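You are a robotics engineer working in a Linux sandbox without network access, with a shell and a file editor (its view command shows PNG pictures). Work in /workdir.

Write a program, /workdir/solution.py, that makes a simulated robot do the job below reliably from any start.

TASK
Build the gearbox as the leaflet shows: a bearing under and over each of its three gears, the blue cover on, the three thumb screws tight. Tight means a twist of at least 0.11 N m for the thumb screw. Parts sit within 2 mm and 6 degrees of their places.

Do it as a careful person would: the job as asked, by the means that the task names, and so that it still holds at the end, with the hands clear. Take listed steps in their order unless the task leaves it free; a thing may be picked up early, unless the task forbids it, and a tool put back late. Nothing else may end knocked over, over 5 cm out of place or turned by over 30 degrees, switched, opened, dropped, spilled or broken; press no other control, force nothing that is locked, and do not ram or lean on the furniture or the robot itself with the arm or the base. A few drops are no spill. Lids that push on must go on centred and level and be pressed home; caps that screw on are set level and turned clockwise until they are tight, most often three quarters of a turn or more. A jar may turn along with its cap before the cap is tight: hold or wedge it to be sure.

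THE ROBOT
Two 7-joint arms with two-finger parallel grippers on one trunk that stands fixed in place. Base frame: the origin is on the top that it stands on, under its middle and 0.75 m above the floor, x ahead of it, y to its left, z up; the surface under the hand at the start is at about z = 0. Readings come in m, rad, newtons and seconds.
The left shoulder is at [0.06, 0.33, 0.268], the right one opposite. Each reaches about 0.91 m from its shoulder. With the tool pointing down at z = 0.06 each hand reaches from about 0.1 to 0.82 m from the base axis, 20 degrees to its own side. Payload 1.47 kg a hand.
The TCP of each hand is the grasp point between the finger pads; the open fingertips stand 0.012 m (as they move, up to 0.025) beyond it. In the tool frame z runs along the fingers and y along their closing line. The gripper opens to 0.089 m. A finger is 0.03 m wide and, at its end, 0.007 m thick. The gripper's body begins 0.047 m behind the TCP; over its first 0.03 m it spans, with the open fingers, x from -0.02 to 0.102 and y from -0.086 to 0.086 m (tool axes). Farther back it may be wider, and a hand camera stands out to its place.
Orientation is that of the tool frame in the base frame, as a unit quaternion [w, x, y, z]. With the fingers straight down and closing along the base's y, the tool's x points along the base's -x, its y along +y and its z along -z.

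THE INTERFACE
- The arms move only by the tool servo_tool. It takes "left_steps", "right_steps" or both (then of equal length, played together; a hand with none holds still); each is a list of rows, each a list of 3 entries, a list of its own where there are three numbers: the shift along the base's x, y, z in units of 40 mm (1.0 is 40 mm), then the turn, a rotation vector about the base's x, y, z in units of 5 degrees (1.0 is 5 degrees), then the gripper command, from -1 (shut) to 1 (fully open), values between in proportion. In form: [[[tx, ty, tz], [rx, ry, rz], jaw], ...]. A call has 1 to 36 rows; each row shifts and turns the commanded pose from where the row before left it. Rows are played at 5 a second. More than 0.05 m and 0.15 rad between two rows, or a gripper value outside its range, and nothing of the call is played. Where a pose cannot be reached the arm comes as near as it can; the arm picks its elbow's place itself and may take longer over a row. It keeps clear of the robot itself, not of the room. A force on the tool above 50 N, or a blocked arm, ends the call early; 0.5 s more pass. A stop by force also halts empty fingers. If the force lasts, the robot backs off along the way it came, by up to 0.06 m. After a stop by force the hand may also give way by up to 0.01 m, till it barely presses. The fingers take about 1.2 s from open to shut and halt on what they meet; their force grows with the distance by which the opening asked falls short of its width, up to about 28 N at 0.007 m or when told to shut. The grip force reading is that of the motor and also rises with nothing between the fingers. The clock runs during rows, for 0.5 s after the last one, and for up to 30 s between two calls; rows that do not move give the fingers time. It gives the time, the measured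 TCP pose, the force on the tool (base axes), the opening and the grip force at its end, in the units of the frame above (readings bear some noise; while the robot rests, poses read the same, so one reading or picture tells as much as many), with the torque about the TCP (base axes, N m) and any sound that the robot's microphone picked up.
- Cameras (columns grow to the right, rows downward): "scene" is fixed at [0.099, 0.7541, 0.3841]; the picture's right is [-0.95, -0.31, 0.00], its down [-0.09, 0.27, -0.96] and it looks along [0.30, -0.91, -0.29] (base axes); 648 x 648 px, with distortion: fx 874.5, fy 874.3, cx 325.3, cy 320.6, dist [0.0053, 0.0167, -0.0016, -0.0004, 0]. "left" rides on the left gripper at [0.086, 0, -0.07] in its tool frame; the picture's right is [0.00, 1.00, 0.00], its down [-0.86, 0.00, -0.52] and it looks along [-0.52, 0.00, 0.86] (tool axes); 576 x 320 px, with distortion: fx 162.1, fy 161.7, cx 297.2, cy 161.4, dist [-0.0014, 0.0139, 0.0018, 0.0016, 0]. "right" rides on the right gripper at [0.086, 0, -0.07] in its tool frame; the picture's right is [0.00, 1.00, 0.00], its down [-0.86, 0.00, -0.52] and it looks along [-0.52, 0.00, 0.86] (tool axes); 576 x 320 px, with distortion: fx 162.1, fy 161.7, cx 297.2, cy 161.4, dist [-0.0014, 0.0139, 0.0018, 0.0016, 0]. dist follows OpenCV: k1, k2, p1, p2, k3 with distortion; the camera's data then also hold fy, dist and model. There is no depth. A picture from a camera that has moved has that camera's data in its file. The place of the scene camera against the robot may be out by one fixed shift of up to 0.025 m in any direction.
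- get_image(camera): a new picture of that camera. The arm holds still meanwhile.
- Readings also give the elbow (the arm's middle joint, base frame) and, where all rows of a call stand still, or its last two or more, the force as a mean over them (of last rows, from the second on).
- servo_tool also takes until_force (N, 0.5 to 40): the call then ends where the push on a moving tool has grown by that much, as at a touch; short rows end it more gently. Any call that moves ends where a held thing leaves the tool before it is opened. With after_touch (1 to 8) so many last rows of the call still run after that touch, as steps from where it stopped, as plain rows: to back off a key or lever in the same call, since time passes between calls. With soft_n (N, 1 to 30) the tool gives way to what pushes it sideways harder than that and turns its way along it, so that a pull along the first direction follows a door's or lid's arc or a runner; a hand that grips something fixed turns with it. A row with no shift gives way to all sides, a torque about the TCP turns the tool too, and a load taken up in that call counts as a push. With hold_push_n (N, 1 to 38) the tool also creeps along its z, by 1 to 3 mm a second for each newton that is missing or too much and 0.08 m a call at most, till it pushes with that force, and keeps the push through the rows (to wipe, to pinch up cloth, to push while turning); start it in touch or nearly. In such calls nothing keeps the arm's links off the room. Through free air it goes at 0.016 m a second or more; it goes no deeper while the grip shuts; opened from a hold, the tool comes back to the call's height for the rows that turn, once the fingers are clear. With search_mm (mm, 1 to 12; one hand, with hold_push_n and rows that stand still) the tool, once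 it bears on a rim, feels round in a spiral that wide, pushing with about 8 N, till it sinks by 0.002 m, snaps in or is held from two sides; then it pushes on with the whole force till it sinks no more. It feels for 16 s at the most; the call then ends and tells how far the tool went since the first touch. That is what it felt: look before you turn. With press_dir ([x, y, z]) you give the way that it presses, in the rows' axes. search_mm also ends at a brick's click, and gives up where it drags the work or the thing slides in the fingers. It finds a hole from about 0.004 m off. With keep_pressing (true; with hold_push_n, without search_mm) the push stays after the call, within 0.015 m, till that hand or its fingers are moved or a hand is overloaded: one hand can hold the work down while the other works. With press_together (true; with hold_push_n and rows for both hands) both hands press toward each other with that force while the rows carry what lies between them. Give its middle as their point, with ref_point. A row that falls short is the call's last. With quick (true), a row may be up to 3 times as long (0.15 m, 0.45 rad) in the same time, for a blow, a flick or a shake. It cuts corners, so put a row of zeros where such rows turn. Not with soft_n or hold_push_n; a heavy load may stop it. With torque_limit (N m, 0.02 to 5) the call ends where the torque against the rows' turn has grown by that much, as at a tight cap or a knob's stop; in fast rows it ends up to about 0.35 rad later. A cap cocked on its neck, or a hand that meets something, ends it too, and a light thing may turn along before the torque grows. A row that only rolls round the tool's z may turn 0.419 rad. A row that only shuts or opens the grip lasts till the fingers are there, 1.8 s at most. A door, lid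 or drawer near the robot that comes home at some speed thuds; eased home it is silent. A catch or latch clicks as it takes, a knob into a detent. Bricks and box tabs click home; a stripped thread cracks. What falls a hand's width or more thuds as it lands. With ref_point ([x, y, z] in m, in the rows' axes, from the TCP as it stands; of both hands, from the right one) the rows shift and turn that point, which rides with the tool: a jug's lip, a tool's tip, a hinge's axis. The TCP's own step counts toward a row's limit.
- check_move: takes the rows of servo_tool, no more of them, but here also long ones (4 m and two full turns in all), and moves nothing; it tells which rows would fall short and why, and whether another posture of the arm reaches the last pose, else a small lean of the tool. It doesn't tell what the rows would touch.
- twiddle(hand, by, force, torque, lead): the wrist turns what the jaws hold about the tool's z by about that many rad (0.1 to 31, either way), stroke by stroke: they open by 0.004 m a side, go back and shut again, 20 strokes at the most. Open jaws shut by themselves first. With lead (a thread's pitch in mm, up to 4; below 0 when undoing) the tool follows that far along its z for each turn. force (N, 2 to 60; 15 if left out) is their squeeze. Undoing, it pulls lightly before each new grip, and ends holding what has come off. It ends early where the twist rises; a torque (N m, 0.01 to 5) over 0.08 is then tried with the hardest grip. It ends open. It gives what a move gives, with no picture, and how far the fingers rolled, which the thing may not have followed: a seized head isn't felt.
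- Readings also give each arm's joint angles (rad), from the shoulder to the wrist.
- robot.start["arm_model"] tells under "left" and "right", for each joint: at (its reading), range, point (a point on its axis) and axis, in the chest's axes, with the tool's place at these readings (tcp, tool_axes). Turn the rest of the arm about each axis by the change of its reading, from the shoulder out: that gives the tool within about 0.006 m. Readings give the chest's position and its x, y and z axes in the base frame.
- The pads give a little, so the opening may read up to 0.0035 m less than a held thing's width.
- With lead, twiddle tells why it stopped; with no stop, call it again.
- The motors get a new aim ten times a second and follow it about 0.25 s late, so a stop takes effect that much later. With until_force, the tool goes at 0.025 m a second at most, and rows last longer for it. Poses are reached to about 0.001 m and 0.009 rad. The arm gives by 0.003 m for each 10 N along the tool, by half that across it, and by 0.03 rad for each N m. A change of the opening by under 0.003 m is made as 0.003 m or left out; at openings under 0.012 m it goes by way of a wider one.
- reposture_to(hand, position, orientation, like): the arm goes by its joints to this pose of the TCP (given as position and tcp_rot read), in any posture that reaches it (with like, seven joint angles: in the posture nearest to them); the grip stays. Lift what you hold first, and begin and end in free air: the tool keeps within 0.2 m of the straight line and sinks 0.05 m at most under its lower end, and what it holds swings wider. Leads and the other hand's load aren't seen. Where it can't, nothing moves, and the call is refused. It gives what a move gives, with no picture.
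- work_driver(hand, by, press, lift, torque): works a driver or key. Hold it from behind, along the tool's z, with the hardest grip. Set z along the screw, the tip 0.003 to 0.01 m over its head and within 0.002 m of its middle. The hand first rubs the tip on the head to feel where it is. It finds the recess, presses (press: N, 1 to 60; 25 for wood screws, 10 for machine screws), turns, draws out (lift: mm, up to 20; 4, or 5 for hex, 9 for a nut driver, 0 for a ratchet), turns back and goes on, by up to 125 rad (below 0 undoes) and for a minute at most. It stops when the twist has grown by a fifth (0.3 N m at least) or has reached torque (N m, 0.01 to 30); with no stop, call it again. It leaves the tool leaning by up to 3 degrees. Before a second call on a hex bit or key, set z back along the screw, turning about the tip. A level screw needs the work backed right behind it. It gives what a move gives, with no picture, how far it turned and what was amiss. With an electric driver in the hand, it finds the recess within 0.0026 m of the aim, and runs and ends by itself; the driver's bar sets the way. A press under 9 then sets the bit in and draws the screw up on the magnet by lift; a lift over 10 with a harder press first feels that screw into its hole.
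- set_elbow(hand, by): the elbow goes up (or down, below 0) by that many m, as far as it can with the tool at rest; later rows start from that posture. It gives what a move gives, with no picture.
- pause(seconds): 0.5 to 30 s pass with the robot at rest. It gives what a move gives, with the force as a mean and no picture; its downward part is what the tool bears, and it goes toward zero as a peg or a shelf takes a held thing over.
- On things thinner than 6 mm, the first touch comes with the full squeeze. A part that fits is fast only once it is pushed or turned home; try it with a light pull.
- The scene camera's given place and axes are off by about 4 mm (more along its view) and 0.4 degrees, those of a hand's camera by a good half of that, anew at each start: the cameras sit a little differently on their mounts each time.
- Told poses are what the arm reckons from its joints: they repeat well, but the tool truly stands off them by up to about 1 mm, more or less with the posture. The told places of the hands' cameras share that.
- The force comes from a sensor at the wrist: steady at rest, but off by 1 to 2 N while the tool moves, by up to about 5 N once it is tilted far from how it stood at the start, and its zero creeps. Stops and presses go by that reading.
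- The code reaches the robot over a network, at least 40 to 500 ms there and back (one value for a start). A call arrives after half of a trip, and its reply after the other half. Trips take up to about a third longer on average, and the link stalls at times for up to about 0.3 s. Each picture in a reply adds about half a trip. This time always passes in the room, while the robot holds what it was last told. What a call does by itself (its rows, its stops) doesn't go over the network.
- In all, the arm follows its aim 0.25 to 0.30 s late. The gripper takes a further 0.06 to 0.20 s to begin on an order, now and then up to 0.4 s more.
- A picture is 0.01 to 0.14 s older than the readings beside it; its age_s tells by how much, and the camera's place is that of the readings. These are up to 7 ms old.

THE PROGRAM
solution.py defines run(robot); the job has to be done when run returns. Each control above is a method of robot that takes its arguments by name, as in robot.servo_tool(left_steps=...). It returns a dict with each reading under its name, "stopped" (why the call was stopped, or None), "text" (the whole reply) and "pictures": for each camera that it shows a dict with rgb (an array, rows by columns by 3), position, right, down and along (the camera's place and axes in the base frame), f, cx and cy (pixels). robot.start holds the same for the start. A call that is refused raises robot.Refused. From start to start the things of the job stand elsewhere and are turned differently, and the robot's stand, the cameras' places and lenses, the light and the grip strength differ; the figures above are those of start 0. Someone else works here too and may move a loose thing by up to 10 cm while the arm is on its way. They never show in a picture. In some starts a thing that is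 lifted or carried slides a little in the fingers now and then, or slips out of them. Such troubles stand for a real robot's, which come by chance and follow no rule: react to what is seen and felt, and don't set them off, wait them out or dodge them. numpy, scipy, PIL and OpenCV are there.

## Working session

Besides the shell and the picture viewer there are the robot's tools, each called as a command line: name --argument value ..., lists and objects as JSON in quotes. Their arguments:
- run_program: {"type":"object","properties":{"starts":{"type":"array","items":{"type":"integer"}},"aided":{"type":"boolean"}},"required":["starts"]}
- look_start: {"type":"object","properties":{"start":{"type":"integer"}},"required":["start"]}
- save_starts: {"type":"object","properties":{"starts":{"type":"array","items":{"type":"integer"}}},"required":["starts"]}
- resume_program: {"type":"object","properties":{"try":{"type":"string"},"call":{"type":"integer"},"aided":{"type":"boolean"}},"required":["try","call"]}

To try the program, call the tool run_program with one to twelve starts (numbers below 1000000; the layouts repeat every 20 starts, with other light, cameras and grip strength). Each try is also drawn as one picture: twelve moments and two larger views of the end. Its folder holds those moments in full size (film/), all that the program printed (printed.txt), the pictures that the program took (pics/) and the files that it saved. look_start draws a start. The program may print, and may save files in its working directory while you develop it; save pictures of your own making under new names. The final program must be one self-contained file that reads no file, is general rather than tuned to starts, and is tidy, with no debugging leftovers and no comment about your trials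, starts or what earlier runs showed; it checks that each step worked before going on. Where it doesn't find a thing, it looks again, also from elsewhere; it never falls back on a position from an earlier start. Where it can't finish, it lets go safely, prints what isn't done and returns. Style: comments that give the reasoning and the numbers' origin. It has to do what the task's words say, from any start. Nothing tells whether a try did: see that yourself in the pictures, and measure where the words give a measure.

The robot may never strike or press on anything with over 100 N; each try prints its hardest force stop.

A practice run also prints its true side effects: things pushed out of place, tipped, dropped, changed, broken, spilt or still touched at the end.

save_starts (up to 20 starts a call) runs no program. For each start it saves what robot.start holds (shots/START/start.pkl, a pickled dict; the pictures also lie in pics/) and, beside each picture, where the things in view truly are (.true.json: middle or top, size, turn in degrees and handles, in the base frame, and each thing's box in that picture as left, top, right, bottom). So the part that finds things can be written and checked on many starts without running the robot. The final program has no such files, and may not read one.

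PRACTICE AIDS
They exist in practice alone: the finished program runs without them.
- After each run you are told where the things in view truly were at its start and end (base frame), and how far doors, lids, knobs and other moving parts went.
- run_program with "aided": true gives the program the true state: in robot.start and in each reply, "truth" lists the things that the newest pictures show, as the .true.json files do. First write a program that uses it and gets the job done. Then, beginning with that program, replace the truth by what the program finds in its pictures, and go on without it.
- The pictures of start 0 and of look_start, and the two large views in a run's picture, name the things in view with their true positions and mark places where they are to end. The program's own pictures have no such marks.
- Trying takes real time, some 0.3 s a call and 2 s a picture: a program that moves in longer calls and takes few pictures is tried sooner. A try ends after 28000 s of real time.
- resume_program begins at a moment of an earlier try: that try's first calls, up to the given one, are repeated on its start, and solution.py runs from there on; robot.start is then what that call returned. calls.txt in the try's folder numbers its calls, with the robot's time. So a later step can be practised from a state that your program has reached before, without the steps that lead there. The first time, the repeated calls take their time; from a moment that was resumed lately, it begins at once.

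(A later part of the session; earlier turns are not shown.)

View /workdir/runs/002_start1/pics/000_scene.png

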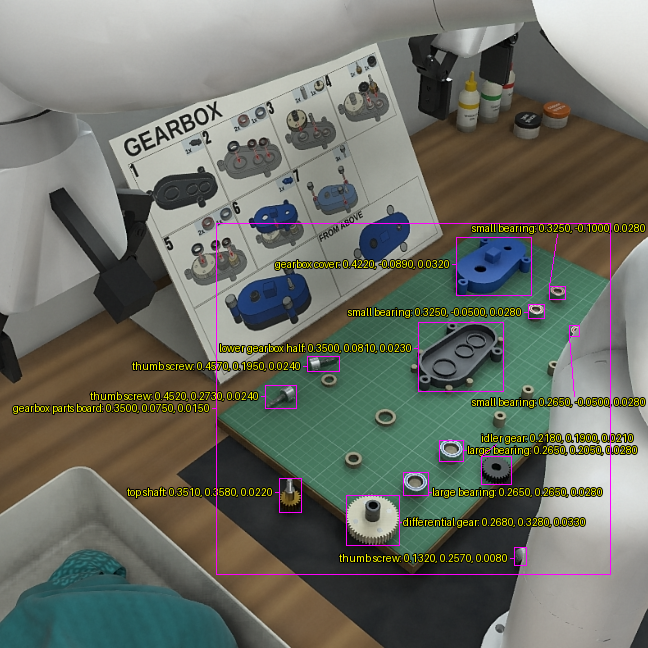

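View /workdir/shots/0/pics/000_scene.png

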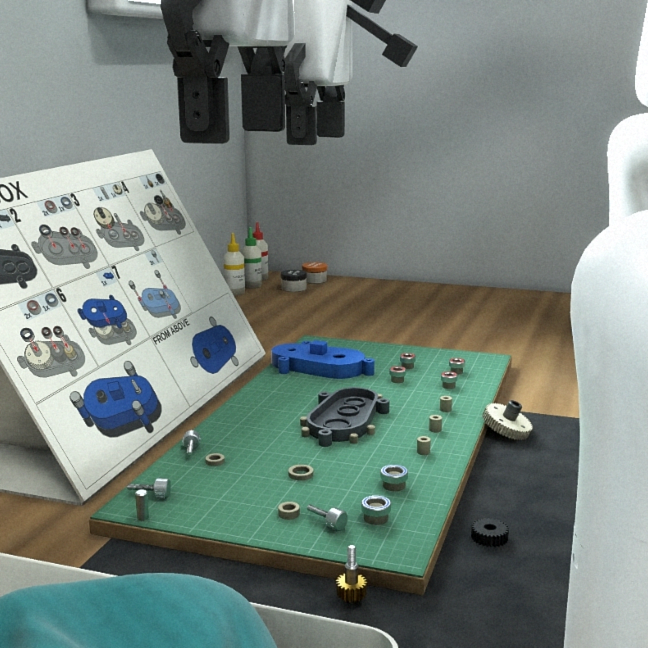

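```bash
cd /workdir; cat > /tmp/tab.py <<'E'
import json,glob,pickle
for s in range(20):
    T={}
    for c in ['scene','left','right']:
        for t in json.load(open(f'shots/{s}/pics/000_{c}.true.json'))['things']:
            T[(t['name'],tuple(t['centre']))]=t
    st=pickle.load(open(f'shots/{s}/start.pkl','rb'))
    print('==',s,'L',st['left_position'],'R',st['right_position'],'cam',st['pictures']['scene']['position'],st['pictures']['scene']['along'],st['pictures']['scene']['f'], st['pictures']['left']['f'],st['pictures']['left']['rgb'].shape)
    for k in sorted(T):
        t=T[k]
        if 'bearing' in t['name'] and s>3: continue
        print('   ',t['name'],t['centre'],'yaw',t['yaw'],'tilt',t['tilt'],t['foot_top_z'], t['size'] if s<2 else '', {a:b for a,b in t.items() if a not in('name','centre','yaw','tilt','foot_top_z','size','box')} or '')
E
python3 /tmp/tab.py
```

```text
== 0 L [0.3513, 0.1726, 0.3367] R [0.4199, -0.1942, 0.3012] cam [0.099  0.7541 0.3841] [ 0.2971 -0.9105 -0.2876] 874.5 162.1 (320, 576, 3)
    differential gear [0.188, -0.126, 0.018] yaw 156.0 tilt 21 [-0.009, 0.046] [0.049, 0.049, 0.033] 
    gearbox cover [0.423, -0.217, 0.032] yaw -5.0 tilt 0 [0.016, 0.048] [0.132, 0.079, 0.032] 
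    gearbox leaflet [0.617, -0.064, 0.133] yaw -90.0 tilt 0 [0.0, 0.265] [0.42, 0.193, 0.265] 
    idler gear [0.176, 0.089, 0.005] yaw -77.0 tilt 0 [0.0, 0.01] [0.027, 0.027, 0.01] 
    idler shaft [0.446, 0.173, 0.028] yaw 145.0 tilt 0 [0.016, 0.04] [0.01, 0.01, 0.024] 
    large bearing [0.265, 0.055, 0.028] yaw -90.0 tilt 0 [0.024, 0.031] [0.024, 0.024, 0.007] 
    large bearing [0.265, 0.115, 0.028] yaw -90.0 tilt 0 [0.024, 0.031] [0.024, 0.024, 0.007] 
    lower gearbox half [0.35, -0.069, 0.023] yaw -90.0 tilt 0 [0.016, 0.029] [0.132, 0.079, 0.013] 
    small bearing [0.265, -0.25, 0.028] yaw -90.0 tilt 0 [0.024, 0.031] [0.019, 0.019, 0.007] 
    small bearing [0.265, -0.2, 0.028] yaw -90.0 tilt 0 [0.024, 0.031] [0.019, 0.019, 0.007] 
    small bearing [0.325, -0.25, 0.028] yaw -90.0 tilt 0 [0.024, 0.031] [0.019, 0.019, 0.007] 
    small bearing [0.325, -0.2, 0.028] yaw -90.0 tilt 0 [0.024, 0.031] [0.019, 0.019, 0.007] 
    thumb screw [0.302, 0.134, 0.024] yaw -113.0 tilt 90 [0.014, 0.034] [0.016, 0.016, 0.036] 
    thumb screw [0.461, 0.137, 0.024] yaw -77.0 tilt 90 [0.014, 0.033] [0.016, 0.016, 0.036] 
    thumb screw [0.465, 0.049, 0.024] yaw 23.0 tilt 90 [0.014, 0.034] [0.016, 0.016, 0.036] 
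    top shaft [0.258, 0.207, 0.022] yaw -151.0 tilt 0 [0.0, 0.044] [0.019, 0.019, 0.044] 
== 1 L [0.4052, 0.5223, 0.3187] R [0.3843, 0.0753, 0.3519] cam [-0.043   0.7355  0.7357] [ 0.5144 -0.5534 -0.6551] 874.5 162.1 (320, 576, 3)
    differential gear [0.268, 0.328, 0.033] yaw -26.0 tilt 0 [0.016, 0.049] [0.049, 0.049, 0.033] 
    gearbox cover [0.422, -0.089, 0.032] yaw -90.0 tilt 0 [0.016, 0.048] [0.132, 0.079, 0.032] 
    gearbox parts board [0.35, 0.075, 0.015] yaw -90.0 tilt 0 [0.0, 0.03] [0.52, 0.28, 0.03] 
    idler gear [0.218, 0.19, 0.021] yaw -121.0 tilt 0 [0.016, 0.026] [0.027, 0.027, 0.01] 
    idler shaft [0.217, 0.066, 0.028] yaw -162.0 tilt 0 [0.016, 0.04] [0.01, 0.01, 0.024] 
    large bearing [0.265, 0.205, 0.028] yaw -90.0 tilt 0 [0.024, 0.031] [0.024, 0.024, 0.007] 
    large bearing [0.265, 0.265, 0.028] yaw -90.0 tilt 0 [0.024, 0.031] [0.024, 0.024, 0.007] 
    lower gearbox half [0.35, 0.081, 0.023] yaw -90.0 tilt 0 [0.016, 0.029] [0.132, 0.079, 0.013] 
    small bearing [0.265, -0.1, 0.028] yaw -90.0 tilt 0 [0.024, 0.031] [0.019, 0.019, 0.007] 
    small bearing [0.265, -0.05, 0.028] yaw -90.0 tilt 0 [0.024, 0.031] [0.019, 0.019, 0.007] 
    small bearing [0.325, -0.1, 0.028] yaw -90.0 tilt 0 [0.024, 0.031] [0.019, 0.019, 0.007] 
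    small bearing [0.325, -0.05, 0.028] yaw -90.0 tilt 0 [0.024, 0.031] [0.019, 0.019, 0.007] 
    thumb screw [0.132, 0.257, 0.008] yaw 55.0 tilt 90 [-0.003, 0.019] [0.016, 0.016, 0.036] 
    thumb screw [0.452, 0.273, 0.024] yaw 69.0 tilt 90 [0.016, 0.032] [0.016, 0.016, 0.036] 
    thumb screw [0.457, 0.195, 0.024] yaw -135.0 tilt 90 [0.016, 0.032] [0.016, 0.016, 0.036] 
    top shaft [0.351, 0.358, 0.022] yaw -177.0 tilt 0 [0.0, 0.044] [0.019, 0.019, 0.044] 
== 2 L [0.4505, 0.2092, 0.2909] R [0.4379, -0.1492, 0.2849] cam [-0.082  -0.0027  0.7673] [ 0.4825 -0.0165 -0.8758] 288.9 162.1 (320, 576, 3)
    differential gear [0.368, 0.216, 0.017] yaw -138.0 tilt 0 [0.0, 0.033]  
    gearbox cover [0.42, -0.29, 0.032] yaw 57.0 tilt 0 [0.016, 0.048]  
    gearbox leaflet [0.631, -0.035, 0.133] yaw -90.0 tilt 0 [0.0, 0.265]  
    idler gear [0.309, 0.085, 0.021] yaw 113.0 tilt 0 [0.016, 0.026]  
    idler shaft [0.421, -0.142, 0.028] yaw 6.0 tilt 0 [0.016, 0.04]  
    large bearing [0.265, 0.055, 0.028] yaw -90.0 tilt 0 [0.024, 0.031]  
    large bearing [0.265, 0.115, 0.028] yaw -90.0 tilt 0 [0.024, 0.031]  
    lower gearbox half [0.35, -0.069, 0.023] yaw -90.0 tilt 0 [0.016, 0.029]  
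    small bearing [0.265, -0.25, 0.028] yaw -90.0 tilt 0 [0.024, 0.031]  
    small bearing [0.265, -0.2, 0.028] yaw -90.0 tilt 0 [0.024, 0.031]  
    small bearing [0.325, -0.25, 0.028] yaw -90.0 tilt 0 [0.024, 0.031]  
    small bearing [0.325, -0.2, 0.028] yaw -90.0 tilt 0 [0.024, 0.031]  
    thumb screw [0.221, -0.135, 0.024] yaw 125.0 tilt 90 [0.016, 0.032]  
    thumb screw [0.276, -0.106, 0.024] yaw -151.0 tilt 90 [0.016, 0.032]  
    thumb screw [0.283, -0.164, 0.024] yaw 154.0 tilt 90 [0.016, 0.032]  
    top shaft [0.266, 0.183, 0.038] yaw -118.0 tilt 0 [0.016, 0.06]  
== 3 L [0.4297, 0.1711, 0.2719] R [0.368, -0.1329, 0.3396] cam [-0.0842 -0.0118  0.7662] [ 0.4641 -0.0719 -0.8829] 250.5 162.1 (320, 576, 3)
    differential gear [0.188, -0.044, 0.018] yaw 29.0 tilt 22 [-0.009, 0.046]  
    gearbox cover [0.422, -0.239, 0.032] yaw -90.0 tilt 0 [0.016, 0.048]  
    gearbox parts board [0.35, -0.075, 0.015] yaw -90.0 tilt 0 [0.0, 0.03]  
    idler gear [0.35, 0.158, 0.021] yaw 148.0 tilt 0 [0.016, 0.026]  
    idler shaft [0.211, 0.031, 0.028] yaw -154.0 tilt 0 [0.016, 0.04]  
    large bearing [0.265, 0.055, 0.028] yaw -90.0 tilt 0 [0.024, 0.031]  
    large bearing [0.265, 0.115, 0.028] yaw -90.0 tilt 0 [0.024, 0.031]  
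    lower gearbox half [0.35, -0.069, 0.023] yaw -90.0 tilt 0 [0.016, 0.029]  
    small bearing [0.265, -0.25, 0.028] yaw -90.0 tilt 0 [0.024, 0.031]  
    small bearing [0.265, -0.2, 0.028] yaw -90.0 tilt 0 [0.024, 0.031]  
    small bearing [0.325, -0.25, 0.028] yaw -90.0 tilt 0 [0.024, 0.031]  
    small bearing [0.325, -0.2, 0.028] yaw -90.0 tilt 0 [0.024, 0.031]  
    thumb screw [0.231, 0.116, 0.024] yaw -18.0 tilt 90 [0.014, 0.033]  
    thumb screw [0.246, 0.154, 0.024] yaw -148.0 tilt 90 [0.015, 0.033]  
    thumb screw [0.397, 0.093, 0.024] yaw 25.0 tilt 90 [0.015, 0.033]  
    top shaft [0.369, 0.219, 0.022] yaw 21.0 tilt 0 [0.0, 0.044]  
== 4 L [0.3657, 0.1409, 0.3156] R [0.3715, -0.1237, 0.3443] cam [0.0249 0.0011 0.9689] [ 0.2437 -0.0708 -0.9673] 759.1 162.1 (320, 576, 3)
    differential gear [0.331, 0.078, 0.033] yaw 50.0 tilt 0 [0.016, 0.049]  
    gearbox cover [0.414, -0.325, 0.032] yaw -64.0 tilt 0 [0.016, 0.048]  
    gearbox parts board [0.35, -0.075, 0.015] yaw -90.0 tilt 0 [0.0, 0.03]  
    idler gear [0.35, 0.157, 0.021] yaw 119.0 tilt 0 [0.016, 0.026]  
    idler shaft [0.422, -0.097, 0.028] yaw 132.0 tilt 0 [0.016, 0.04]  
    lower gearbox half [0.35, -0.069, 0.023] yaw -90.0 tilt 0 [0.016, 0.029]  
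    thumb screw [0.164, 0.062, 0.008] yaw 76.0 tilt 90 [-0.002, 0.018]  
    thumb screw [0.187, -0.06, 0.008] yaw -135.0 tilt 90 [0.0, 0.016]  
    thumb screw [0.197, -0.116, 0.014] yaw -169.0 tilt 110 [0.0, 0.028]  
    top shaft [0.472, 0.203, 0.022] yaw -18.0 tilt 0 [0.0, 0.044]  
== 5 L [0.3954, 0.5043, 0.2943] R [0.5182, -0.0082, 0.3197] cam [-0.0762  0.0148  0.774 ] [ 0.5447  0.0967 -0.833 ] 327.6 162.1 (320, 576, 3)
    differential gear [0.295, 0.356, 0.019] yaw 123.0 tilt 22 [-0.01, 0.047]  
    gearbox cover [0.394, -0.163, 0.032] yaw -90.0 tilt 0 [0.016, 0.048]  
    gearbox leaflet [0.622, 0.031, 0.133] yaw -88.0 tilt 0 [0.0, 0.265]  
    idler gear [0.373, 0.276, 0.021] yaw -64.0 tilt 0 [0.016, 0.026]  
    idler shaft [0.226, 0.095, 0.028] yaw 37.0 tilt 0 [0.016, 0.04]  
    lower gearbox half [0.35, 0.081, 0.023] yaw -90.0 tilt 0 [0.016, 0.029]  
    thumb screw [0.192, 0.248, 0.008] yaw 1.0 tilt 90 [-0.002, 0.019]  
    thumb screw [0.23, 0.16, 0.024] yaw 175.0 tilt 90 [0.014, 0.034]  
    thumb screw [0.424, 0.266, 0.024] yaw 143.0 tilt 90 [0.014, 0.033]  
    top shaft [0.378, 0.186, 0.038] yaw 99.0 tilt 0 [0.016, 0.06]  
== 6 L [0.3748, 0.1137, 0.2989] R [0.3454, -0.1849, 0.3605] cam [0.0714 0.7379 0.3355] [ 0.3702 -0.8995 -0.2321] 874.5 162.1 (320, 576, 3)
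    differential gear [0.275, 0.2, 0.02] yaw -171.0 tilt 27 [-0.008, 0.048]  
    gearbox cover [0.422, -0.239, 0.032] yaw -90.0 tilt 0 [0.016, 0.048]  
    gearbox parts board [0.35, -0.075, 0.015] yaw -90.0 tilt 0 [0.0, 0.03]  
    idler gear [0.215, 0.102, 0.021] yaw 66.0 tilt 0 [0.016, 0.026]  
    idler shaft [0.476, 0.131, 0.028] yaw -42.0 tilt 0 [0.016, 0.04]  
    lower gearbox half [0.35, -0.069, 0.023] yaw -90.0 tilt 0 [0.016, 0.029]  
    thumb screw [0.182, -0.17, 0.008] yaw 145.0 tilt 90 [0.0, 0.016]  
    thumb screw [0.221, -0.109, 0.024] yaw 13.0 tilt 90 [0.014, 0.033]  
    thumb screw [0.315, 0.068, 0.024] yaw -151.0 tilt 90 [0.014, 0.033]  
    top shaft [0.193, 0.015, 0.022] yaw 95.0 tilt 0 [0.0, 0.044]  
== 7 L [0.3758, 0.2705, 0.3323] R [0.4831, -0.0935, 0.3409] cam [0.0147 0.7538 0.362 ] [ 0.4563 -0.8416 -0.289 ] 837.0 162.1 (320, 576, 3)
    differential gear [0.212, -0.087, 0.033] yaw -8.0 tilt 0 [0.016, 0.049]  
    gearbox cover [0.422, -0.139, 0.032] yaw -90.0 tilt 0 [0.016, 0.048]  
    gearbox leaflet [0.625, 0.027, 0.133] yaw -91.0 tilt 0 [0.0, 0.265]  
    idler gear [0.18, 0.225, 0.005] yaw 99.0 tilt 0 [0.0, 0.01]  
    idler shaft [0.197, 0.265, 0.012] yaw 54.0 tilt 0 [0.0, 0.024]  
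    lower gearbox half [0.35, 0.031, 0.023] yaw -90.0 tilt 0 [0.016, 0.029]  
    thumb screw [0.183, 0.166, 0.008] yaw 148.0 tilt 90 [-0.002, 0.019]  
    thumb screw [0.429, 0.12, 0.024] yaw 36.0 tilt 90 [0.016, 0.032]  
    thumb screw [0.475, 0.181, 0.024] yaw 115.0 tilt 90 [0.016, 0.032]  
    top shaft [0.465, 0.247, 0.038] yaw -3.0 tilt 0 [0.016, 0.06]  
== 8 L [0.3689, 0.2803, 0.35] R [0.388, -0.0547, 0.3492] cam [-0.0314  0.076   0.9704] [ 0.2993  0.0074 -0.9541] 770.4 162.1 (320, 576, 3)
    differential gear [0.195, -0.023, 0.02] yaw 120.0 tilt 27 [-0.01, 0.05]  
    gearbox cover [0.414, -0.126, 0.032] yaw 65.0 tilt 0 [0.016, 0.048]  
    gearbox leaflet [0.611, 0.03, 0.133] yaw -90.0 tilt 0 [0.0, 0.265]  
    idler gear [0.255, 0.35, 0.005] yaw 83.0 tilt 0 [0.0, 0.01]  
    idler shaft [0.39, 0.262, 0.028] yaw 132.0 tilt 0 [0.016, 0.04]  
    lower gearbox half [0.35, 0.081, 0.023] yaw -90.0 tilt 0 [0.016, 0.029]  
    thumb screw [0.288, 0.141, 0.024] yaw -113.0 tilt 90 [0.014, 0.033]  
    thumb screw [0.332, 0.33, 0.024] yaw 65.0 tilt 90 [0.014, 0.033]  
    thumb screw [0.452, 0.003, 0.024] yaw 109.0 tilt 90 [0.014, 0.033]  
    top shaft [0.418, 0.014, 0.038] yaw -116.0 tilt 0 [0.016, 0.06]  
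== 9 L [0.3836, 0.259, 0.2973] R [0.5128, -0.0973, 0.2692] cam [0.0632 0.7602 0.4866] [ 0.3364 -0.8296 -0.4457] 874.5 162.1 (320, 576, 3)
    differential gear [0.371, 0.261, 0.017] yaw 55.0 tilt 0 [0.0, 0.033]  
    gearbox cover [0.422, -0.189, 0.032] yaw -90.0 tilt 0 [0.016, 0.048]  
    gearbox leaflet [0.618, -0.022, 0.133] yaw -91.0 tilt 0 [0.0, 0.265]  
    idler gear [0.416, 0.019, 0.021] yaw 177.0 tilt 0 [0.016, 0.026]  
    idler shaft [0.415, 0.141, 0.028] yaw -20.0 tilt 0 [0.016, 0.04]  
    lower gearbox half [0.35, -0.019, 0.023] yaw -90.0 tilt 0 [0.016, 0.029]  
    thumb screw [0.211, 0.175, 0.024] yaw 93.0 tilt 90 [0.016, 0.032]  
    thumb screw [0.361, -0.134, 0.024] yaw -28.0 tilt 90 [0.016, 0.032]  
    thumb screw [0.437, 0.075, 0.024] yaw 1.0 tilt 90 [0.016, 0.032]  
    top shaft [0.188, -0.002, 0.022] yaw -4.0 tilt 0 [0.0, 0.044]  
== 10 L [0.4434, 0.1328, 0.2929] R [0.3542, -0.167, 0.3254] cam [0.105  0.1275 0.9745] [ 0.1244 -0.2081 -0.9702] 694.6 162.1 (320, 576, 3)
    differential gear [0.171, 0.11, 0.017] yaw -105.0 tilt 0 [0.0, 0.033]  
    gearbox cover [0.422, -0.239, 0.032] yaw -90.0 tilt 0 [0.016, 0.048]  
    gearbox parts board [0.35, -0.075, 0.015] yaw -90.0 tilt 0 [0.0, 0.03]  
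    idler gear [0.457, 0.178, 0.021] yaw -112.0 tilt 0 [0.016, 0.026]  
    idler shaft [0.369, 0.125, 0.028] yaw -105.0 tilt 0 [0.016, 0.04]  
    lower gearbox half [0.35, -0.069, 0.023] yaw -90.0 tilt 0 [0.016, 0.029]  
    thumb screw [0.252, 0.212, 0.008] yaw -40.0 tilt 90 [0.0, 0.016]  
    thumb screw [0.412, -0.102, 0.024] yaw -113.0 tilt 90 [0.016, 0.032]  
    thumb screw [0.432, 0.02, 0.024] yaw -73.0 tilt 90 [0.016, 0.032]  
    top shaft [0.327, 0.212, 0.022] yaw 19.0 tilt 0 [0.0, 0.044]  
== 11 L [0.3406, 0.3139, 0.3421] R [0.3798, -0.0953, 0.3485] cam [ 0.086  -0.0096  1.0075] [ 0.1235  0.0105 -0.9923] 657.1 162.1 (320, 576, 3)
    differential gear [0.124, 0.16, 0.017] yaw -72.0 tilt 0 [0.0, 0.033]  
    gearbox cover [0.372, -0.189, 0.032] yaw -90.0 tilt 0 [0.016, 0.048]  
    gearbox leaflet [0.582, 0.009, 0.133] yaw -90.0 tilt 0 [0.0, 0.265]  
    idler gear [0.377, -0.032, 0.021] yaw -22.0 tilt 0 [0.016, 0.026]  
    idler shaft [0.376, 0.027, 0.028] yaw -28.0 tilt 0 [0.016, 0.04]  
    lower gearbox half [0.3, -0.019, 0.023] yaw -90.0 tilt 0 [0.016, 0.029]  
    thumb screw [0.17, -0.077, 0.024] yaw 29.0 tilt 90 [0.016, 0.032]  
    thumb screw [0.273, 0.225, 0.024] yaw 151.0 tilt 90 [0.016, 0.032]  
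    thumb screw [0.333, 0.18, 0.024] yaw -116.0 tilt 90 [0.016, 0.032]  
    top shaft [0.271, 0.099, 0.038] yaw 131.0 tilt 0 [0.016, 0.06]  
== 12 L [0.3931, 0.2444, 0.3123] R [0.3819, -0.0866, 0.3343] cam [ 0.0086 -0.0098  0.9573] [ 0.272   0.0398 -0.9615] 765.4 162.1 (320, 576, 3)
    differential gear [0.196, 0.092, 0.02] yaw 104.0 tilt 27 [-0.009, 0.049]  
    gearbox cover [0.422, -0.189, 0.032] yaw -90.0 tilt 0 [0.016, 0.048]  
    gearbox parts board [0.35, -0.025, 0.015] yaw -90.0 tilt 0 [0.0, 0.03]  
    idler gear [0.195, 0.206, 0.005] yaw -148.0 tilt 0 [0.0, 0.01]  
    idler shaft [0.216, -0.035, 0.028] yaw -134.0 tilt 0 [0.016, 0.04]  
    lower gearbox half [0.35, -0.019, 0.023] yaw -90.0 tilt 0 [0.016, 0.029]  
    thumb screw [0.186, -0.123, 0.008] yaw -64.0 tilt 90 [0.0, 0.016]  
    thumb screw [0.303, 0.134, 0.024] yaw -72.0 tilt 90 [0.014, 0.033]  
    thumb screw [0.439, 0.2, 0.024] yaw 62.0 tilt 90 [0.014, 0.033]  
    top shaft [0.454, 0.266, 0.022] yaw 39.0 tilt 0 [0.0, 0.044]  
== 13 L [0.3945, 0.2413, 0.3348] R [0.3811, -0.0907, 0.288] cam [0.1262 0.7256 0.4327] [ 0.263  -0.8942 -0.3622] 874.5 162.1 (320, 576, 3)
    differential gear [0.378, 0.222, 0.033] yaw 158.0 tilt 0 [0.016, 0.049]  
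    gearbox cover [0.372, -0.189, 0.032] yaw -90.0 tilt 0 [0.016, 0.048]  
    gearbox leaflet [0.569, 0.01, 0.133] yaw -94.0 tilt 0 [0.0, 0.265]  
    idler gear [0.27, 0.205, 0.021] yaw 7.0 tilt 0 [0.016, 0.026]  
    idler shaft [0.167, 0.059, 0.028] yaw 159.0 tilt 0 [0.016, 0.04]  
    lower gearbox half [0.3, -0.019, 0.023] yaw -90.0 tilt 0 [0.016, 0.029]  
    thumb screw [0.11, -0.119, 0.008] yaw -50.0 tilt 90 [0.0, 0.016]  
    thumb screw [0.28, 0.163, 0.024] yaw 159.0 tilt 90 [0.016, 0.032]  
    thumb screw [0.319, 0.159, 0.024] yaw -65.0 tilt 90 [0.016, 0.032]  
    top shaft [0.313, 0.085, 0.038] yaw -171.0 tilt 0 [0.016, 0.06]  
== 14 L [0.3761, 0.2702, 0.3618] R [0.3884, -0.0529, 0.2828] cam [-0.1452  0.154   1.3083] [ 0.2663 -0.0871 -0.96  ] 874.5 162.1 (320, 576, 3)
    differential gear [0.319, 0.254, 0.019] yaw 104.0 tilt 24 [-0.008, 0.046]  
    gearbox cover [0.32, -0.301, 0.027] yaw 6.0 tilt 20 [-0.004, 0.058]  
    gearbox leaflet [0.559, 0.001, 0.133] yaw -90.0 tilt 0 [0.0, 0.265]  
    idler gear [0.133, 0.096, 0.005] yaw 168.0 tilt 180 [0.0, 0.01]  
    idler shaft [0.312, -0.145, 0.028] yaw 38.0 tilt 0 [0.016, 0.04]  
    lower gearbox half [0.3, -0.019, 0.023] yaw -90.0 tilt 0 [0.016, 0.029]  
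    thumb screw [0.143, -0.122, 0.008] yaw -61.0 tilt 90 [-0.002, 0.017]  
    thumb screw [0.238, 0.255, 0.018] yaw 108.0 tilt 180 [0.0, 0.036]  
    thumb screw [0.433, 0.047, 0.024] yaw -34.0 tilt 90 [0.014, 0.033]  
    top shaft [0.141, 0.043, 0.022] yaw -67.0 tilt 0 [0.0, 0.044]  
== 15 L [0.3936, 0.2436, 0.3026] R [0.3858, -0.068, 0.3013] cam [-0.0805  0.0463  0.9435] [ 0.3595 -0.0649 -0.9309] 714.2 162.1 (320, 576, 3)
    differential gear [0.336, 0.266, 0.017] yaw -33.0 tilt 0 [0.0, 0.033]  
    gearbox cover [0.372, -0.189, 0.032] yaw -90.0 tilt 0 [0.016, 0.048]  
    gearbox leaflet [0.57, -0.043, 0.133] yaw -87.0 tilt 0 [0.0, 0.265]  
    idler gear [0.142, -0.017, 0.005] yaw -104.0 tilt 0 [0.0, 0.01]  
    idler shaft [0.183, 0.091, 0.028] yaw 30.0 tilt 0 [0.016, 0.04]  
    lower gearbox half [0.3, -0.019, 0.023] yaw -90.0 tilt 0 [0.016, 0.029]  
    thumb screw [0.13, -0.114, 0.008] yaw -132.0 tilt 90 [-0.001, 0.017]  
    thumb screw [0.146, 0.094, 0.008] yaw -13.0 tilt 90 [0.0, 0.016]  
    thumb screw [0.397, 0.209, 0.024] yaw 120.0 tilt 90 [0.016, 0.032]  
    top shaft [0.173, -0.068, 0.038] yaw -177.0 tilt 0 [0.016, 0.06]  
== 16 L [0.3769, 0.2684, 0.3404] R [0.4332, -0.1635, 0.2858] cam [-0.0996 -0.2783  0.8202] [ 0.4503  0.3977 -0.7994] 705.8 162.1 (320, 576, 3)
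    differential gear [0.195, 0.028, 0.02] yaw -10.0 tilt 27 [-0.008, 0.048]  
    gearbox cover [0.422, -0.139, 0.032] yaw -90.0 tilt 0 [0.016, 0.048]  
    gearbox parts board [0.35, 0.025, 0.015] yaw -90.0 tilt 0 [0.0, 0.03]  
    idler gear [0.427, 0.281, 0.021] yaw -14.0 tilt 0 [0.016, 0.026]  
    idler shaft [0.318, 0.147, 0.028] yaw 143.0 tilt 0 [0.016, 0.04]  
    lower gearbox half [0.35, 0.031, 0.023] yaw -90.0 tilt 0 [0.016, 0.029]  
    thumb screw [0.163, 0.134, 0.008] yaw 142.0 tilt 90 [-0.002, 0.017]  
    thumb screw [0.195, 0.24, 0.008] yaw -13.0 tilt 90 [-0.002, 0.019]  
    thumb screw [0.476, 0.155, 0.024] yaw 3.0 tilt 90 [0.014, 0.033]  
    top shaft [0.275, 0.036, 0.038] yaw -10.0 tilt 0 [0.016, 0.06]  
== 17 L [0.386, 0.2552, 0.3318] R [0.3859, -0.0682, 0.2813] cam [-0.0863  0.1294  0.9367] [ 0.3647 -0.1497 -0.919 ] 633.1 162.1 (320, 576, 3)
    differential gear [0.166, -0.006, 0.033] yaw 127.0 tilt 0 [0.016, 0.049]  
    gearbox cover [0.372, -0.189, 0.032] yaw -90.0 tilt 0 [0.016, 0.048]  
    gearbox leaflet [0.558, -0.05, 0.133] yaw -89.0 tilt 0 [0.0, 0.265]  
    idler gear [0.396, 0.138, 0.021] yaw 159.0 tilt 0 [0.016, 0.026]  
    idler shaft [0.144, 0.143, 0.012] yaw 132.0 tilt 0 [0.0, 0.024]  
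    lower gearbox half [0.3, -0.019, 0.023] yaw -90.0 tilt 0 [0.016, 0.029]  
    thumb screw [0.153, 0.081, 0.024] yaw 126.0 tilt 90 [0.014, 0.033]  
    thumb screw [0.246, 0.271, 0.008] yaw 173.0 tilt 90 [-0.003, 0.019]  
    thumb screw [0.261, 0.225, 0.024] yaw -30.0 tilt 90 [0.014, 0.033]  
    top shaft [0.235, 0.054, 0.038] yaw 88.0 tilt 0 [0.016, 0.06]  
== 18 L [0.4273, 0.3099, 0.2797] R [0.3857, -0.068, 0.2857] cam [-0.0084  0.8019  0.4123] [ 0.4483 -0.8387 -0.3092] 874.5 162.1 (320, 576, 3)
    differential gear [0.195, 0.029, 0.02] yaw 175.0 tilt 27 [-0.007, 0.047]  
    gearbox cover [0.412, -0.142, 0.032] yaw 89.0 tilt 0 [0.016, 0.048]  
    gearbox leaflet [0.618, -0.027, 0.133] yaw -90.0 tilt 0 [0.0, 0.265]  
    gearbox parts board [0.35, 0.025, 0.015] yaw -90.0 tilt 0 [0.0, 0.03]  
    idler gear [0.199, 0.225, 0.013] yaw 140.0 tilt 43 [-0.004, 0.029]  
    lower gearbox half [0.35, 0.031, 0.023] yaw -90.0 tilt 0 [0.016, 0.029]  
    thumb screw [0.315, 0.181, 0.024] yaw -89.0 tilt 90 [0.014, 0.033]  
    thumb screw [0.385, 0.292, 0.015] yaw 79.0 tilt 116 [0.0, 0.03]  
    thumb screw [0.407, 0.149, 0.024] yaw 169.0 tilt 90 [0.014, 0.034]  
    top shaft [0.416, -0.015, 0.038] yaw -146.0 tilt 0 [0.016, 0.06]  
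== 19 L [0.3822, 0.0854, 0.3571] R [0.3395, -0.1953, 0.3411] cam [-0.1371 -0.4395  0.7632] [ 0.5     0.4926 -0.7123] 707.8 162.1 (320, 576, 3)
    differential gear [0.347, 0.22, 0.017] yaw 43.0 tilt 0 [0.0, 0.033]  
    gearbox cover [0.422, -0.239, 0.032] yaw -90.0 tilt 0 [0.016, 0.048]  
    gearbox parts board [0.35, -0.075, 0.015] yaw -90.0 tilt 0 [0.0, 0.03]  
    idler gear [0.239, 0.178, 0.021] yaw -176.0 tilt 0 [0.016, 0.026]  
    idler shaft [0.216, -0.005, 0.028] yaw -101.0 tilt 0 [0.016, 0.04]  
    lower gearbox half [0.35, -0.069, 0.023] yaw -90.0 tilt 0 [0.016, 0.029]  
    thumb screw [0.202, 0.089, 0.024] yaw 84.0 tilt 90 [0.014, 0.033]  
    thumb screw [0.325, 0.023, 0.024] yaw 129.0 tilt 90 [0.015, 0.033]  
    thumb screw [0.384, 0.034, 0.024] yaw 12.0 tilt 90 [0.014, 0.033]  
    top shaft [0.225, -0.165, 0.038] yaw -173.0 tilt 0 [0.016, 0.06]  
```

```bash
cd /workdir; mkdir -p view; python3 -c "
import cv2,numpy as np
im=cv2.imread('shots/1/pics/000_scene.png')
cv2.imwrite('view/a.png',cv2.resize(im[30:400,100:460],None,fx=3,fy=3,interpolation=cv2.INTER_CUBIC))
ims=[]
for s in range(20):
    im=cv2.imread(f'shots/{s}/pics/000_scene.png'); print(s,im.shape,end=';')
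    ims.append(cv2.resize(im,(360,360),interpolation=cv2.INTER_AREA))
cv2.imwrite('view/b.png',np.vstack([np.hstack(ims[i*5:i*5+5]) for i in range(4)]))
"
```

```text
0 (648, 648, 3);1 (648, 648, 3);2 (648, 648, 3);3 (648, 648, 3);4 (648, 648, 3);5 (648, 648, 3);6 (648, 648, 3);7 (648, 648, 3);8 (648, 648, 3);9 (648, 648, 3);10 (648, 648, 3);11 (648, 648, 3);12 (648, 648, 3);13 (648, 648, 3);14 (648, 648, 3);15 (648, 648, 3);16 (648, 648, 3);17 (648, 648, 3);18 (648, 648, 3);19 (648, 648, 3);
```

View /workdir/view/a.png

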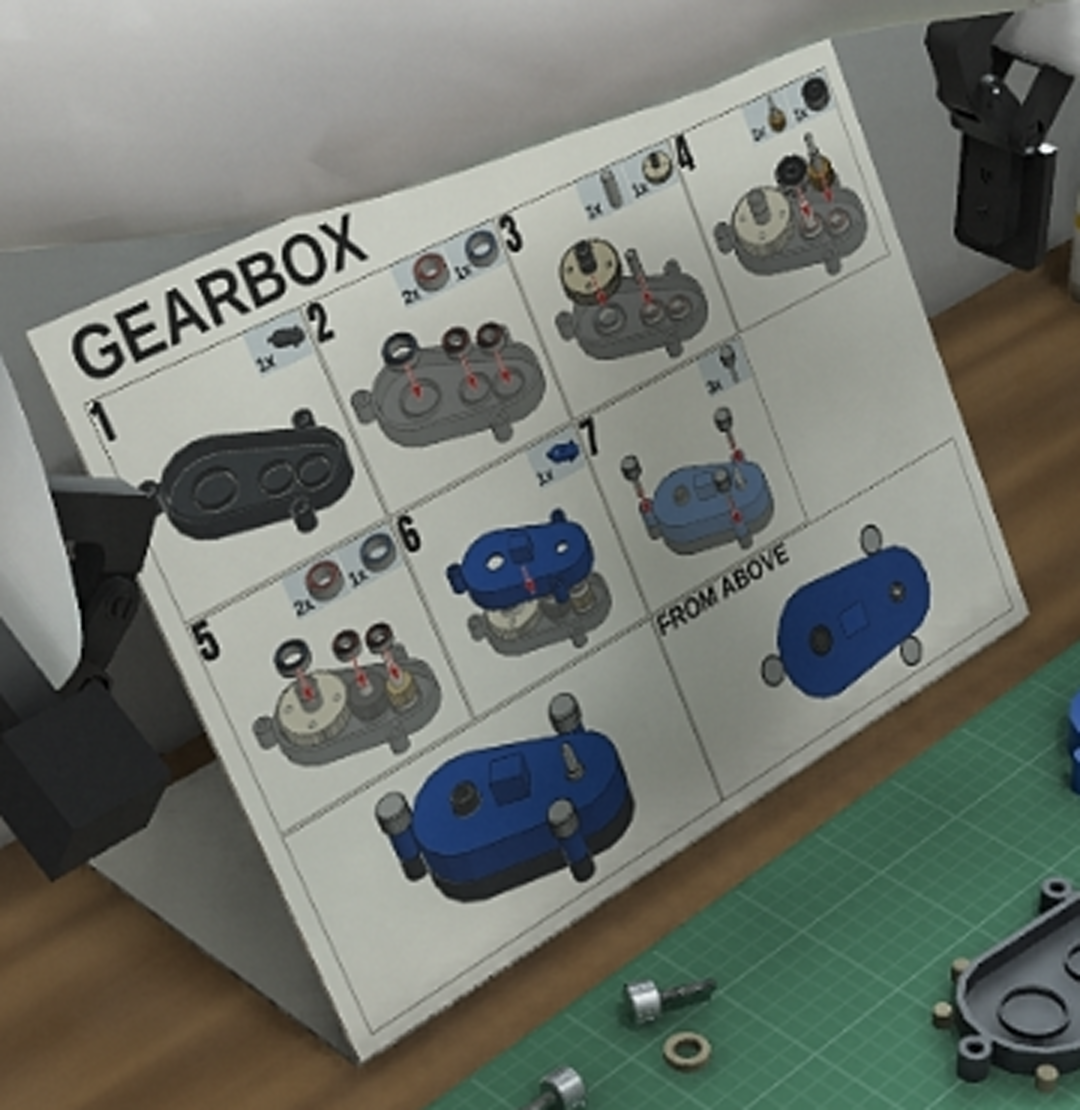

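View /workdir/view/b.png

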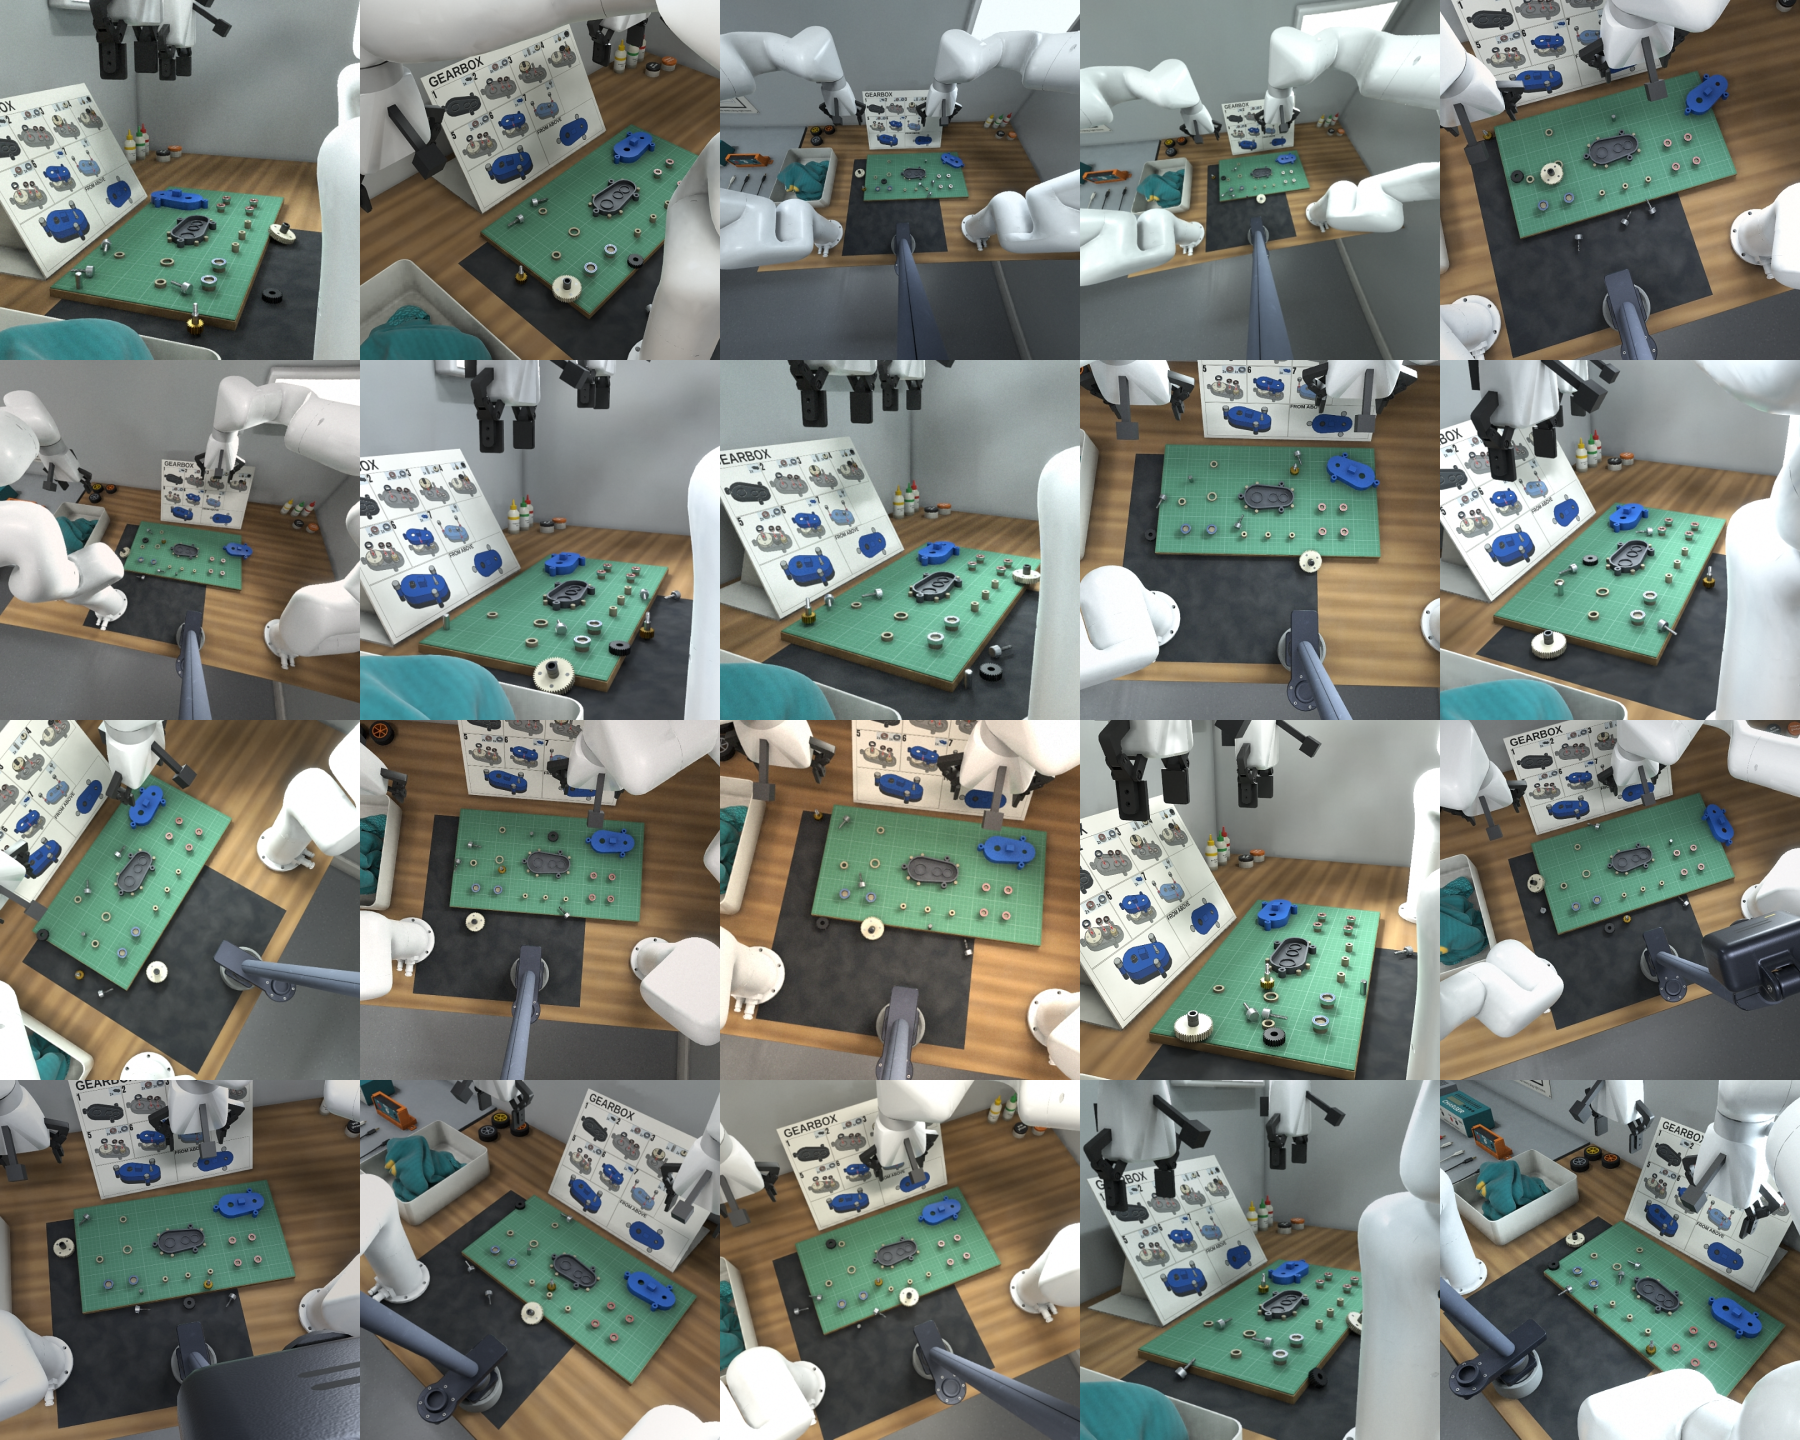

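```bash
cd /workdir; pip list 2>/dev/null; which gcc g++ cc; cat > solution.py <<'E'
import numpy as np, time, pickle
from scipy.spatial.transform import Rotation as Rot

def quat2R(q): return Rot.from_quat([q[1],q[2],q[3],q[0]]).as_matrix()
DOWN=np.diag([-1.,1,-1])
def Rz(a): return Rot.from_rotvec([0,0,a]).as_matrix()
def Ry(a): return Rot.from_rotvec([0,a,0]).as_matrix()
class B:
    def __init__(s,r): s.r=r; s.last=r.start; s.jaw={'left':1,'right':1}; s.log=[]
    def pose(s,h): return np.array(s.last[h+'_position']),quat2R(s.last[h+'_tcp_rot'])
    def go(s,h,p,R,jaw=None,**kw):
        if jaw is not None: s.jaw[h]=jaw
        p0,R0=s.pose(h); d=np.array(p)-p0; w=Rot.from_matrix(R@R0.T).as_rotvec()
        n=int(max(1,np.ceil(np.linalg.norm(d)/0.04),np.ceil(np.linalg.norm(w)/0.14)))
        rows=[[list(d/n/0.04),list(np.degrees(w)/n/5),s.jaw[h]]]*n
        t=time.time()
        s.last=s.r.servo_tool(**{h+'_steps':rows},**kw)
        p1,R1=s.pose(h)
        print(h,'go',np.round(p,4),'err',np.round((p1-p)*1000,2),np.round(np.degrees(Rot.from_matrix(R1@R.T).as_rotvec()),2),s.last['stopped'],list(s.last['pictures']),s.last['time'],round(time.time()-t,2))
    def pic(s,c):
        r=s.r.get_image(camera=c); s.log.append(r); print('pic',list(r.keys()),r['text'][:300] if len(s.log)<2 else ''); return r
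def run(robot):
    b=B(robot)
    print(robot.start.keys())
    b.go('right',[0.40,-0.069,0.20],DOWN); print(b.last['text']); b.pic('right')
    b.go('right',[0.40,-0.069,0.07],DOWN); b.pic('right')
    b.go('right',[0.35,-0.069,0.06],DOWN); b.pic('right')
    b.go('right',[0.35,-0.069,0.06],DOWN,jaw=-0.5); b.pic('right')
    b.go('right',[0.35,-0.069,0.10],DOWN,jaw=1)
    b.go('right',[0.42,-0.069,0.05],Ry(np.radians(31))@DOWN); b.pic('right')
    b.go('right',[0.35,-0.069,0.10],DOWN)
    b.go('right',[0.35,-0.22,0.05],DOWN); b.pic('right')
    b.go('right',[0.35,-0.22,0.10],DOWN)
    b.go('right',[0.45,-0.22,0.08],DOWN); b.pic('right')
    b.go('right',[0.35,-0.22,0.15],DOWN)
    b.go('right',[0.22,-0.126,0.07],DOWN); b.pic('right')
    b.go('right',[0.3,-0.126,0.15],DOWN)
    b.go('right',[0.45,-0.126,0.22],Ry(np.radians(-30))@DOWN); b.pic('right')
    b.go('right',[0.3,-0.3,0.25],DOWN)
    b.go('left',[0.31,0.12,0.06],DOWN); b.pic('left')
    b.go('left',[0.29,0.2,0.07],DOWN); b.pic('left')
    b.go('left',[0.45,0.13,0.06],DOWN); b.pic('left')
    b.pic('scene')
    pickle.dump(b.log,open('log.pkl','wb'))
E
```

```text
which: no gcc in (/usr/local/sbin:/usr/local/bin:/usr/sbin:/usr/bin:/sbin:/bin)
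which: no g++ in (/usr/local/sbin:/usr/local/bin:/usr/sbin:/usr/bin:/sbin:/bin)
which: no cc in (/usr/local/sbin:/usr/local/bin:/usr/sbin:/usr/bin:/sbin:/bin)
```

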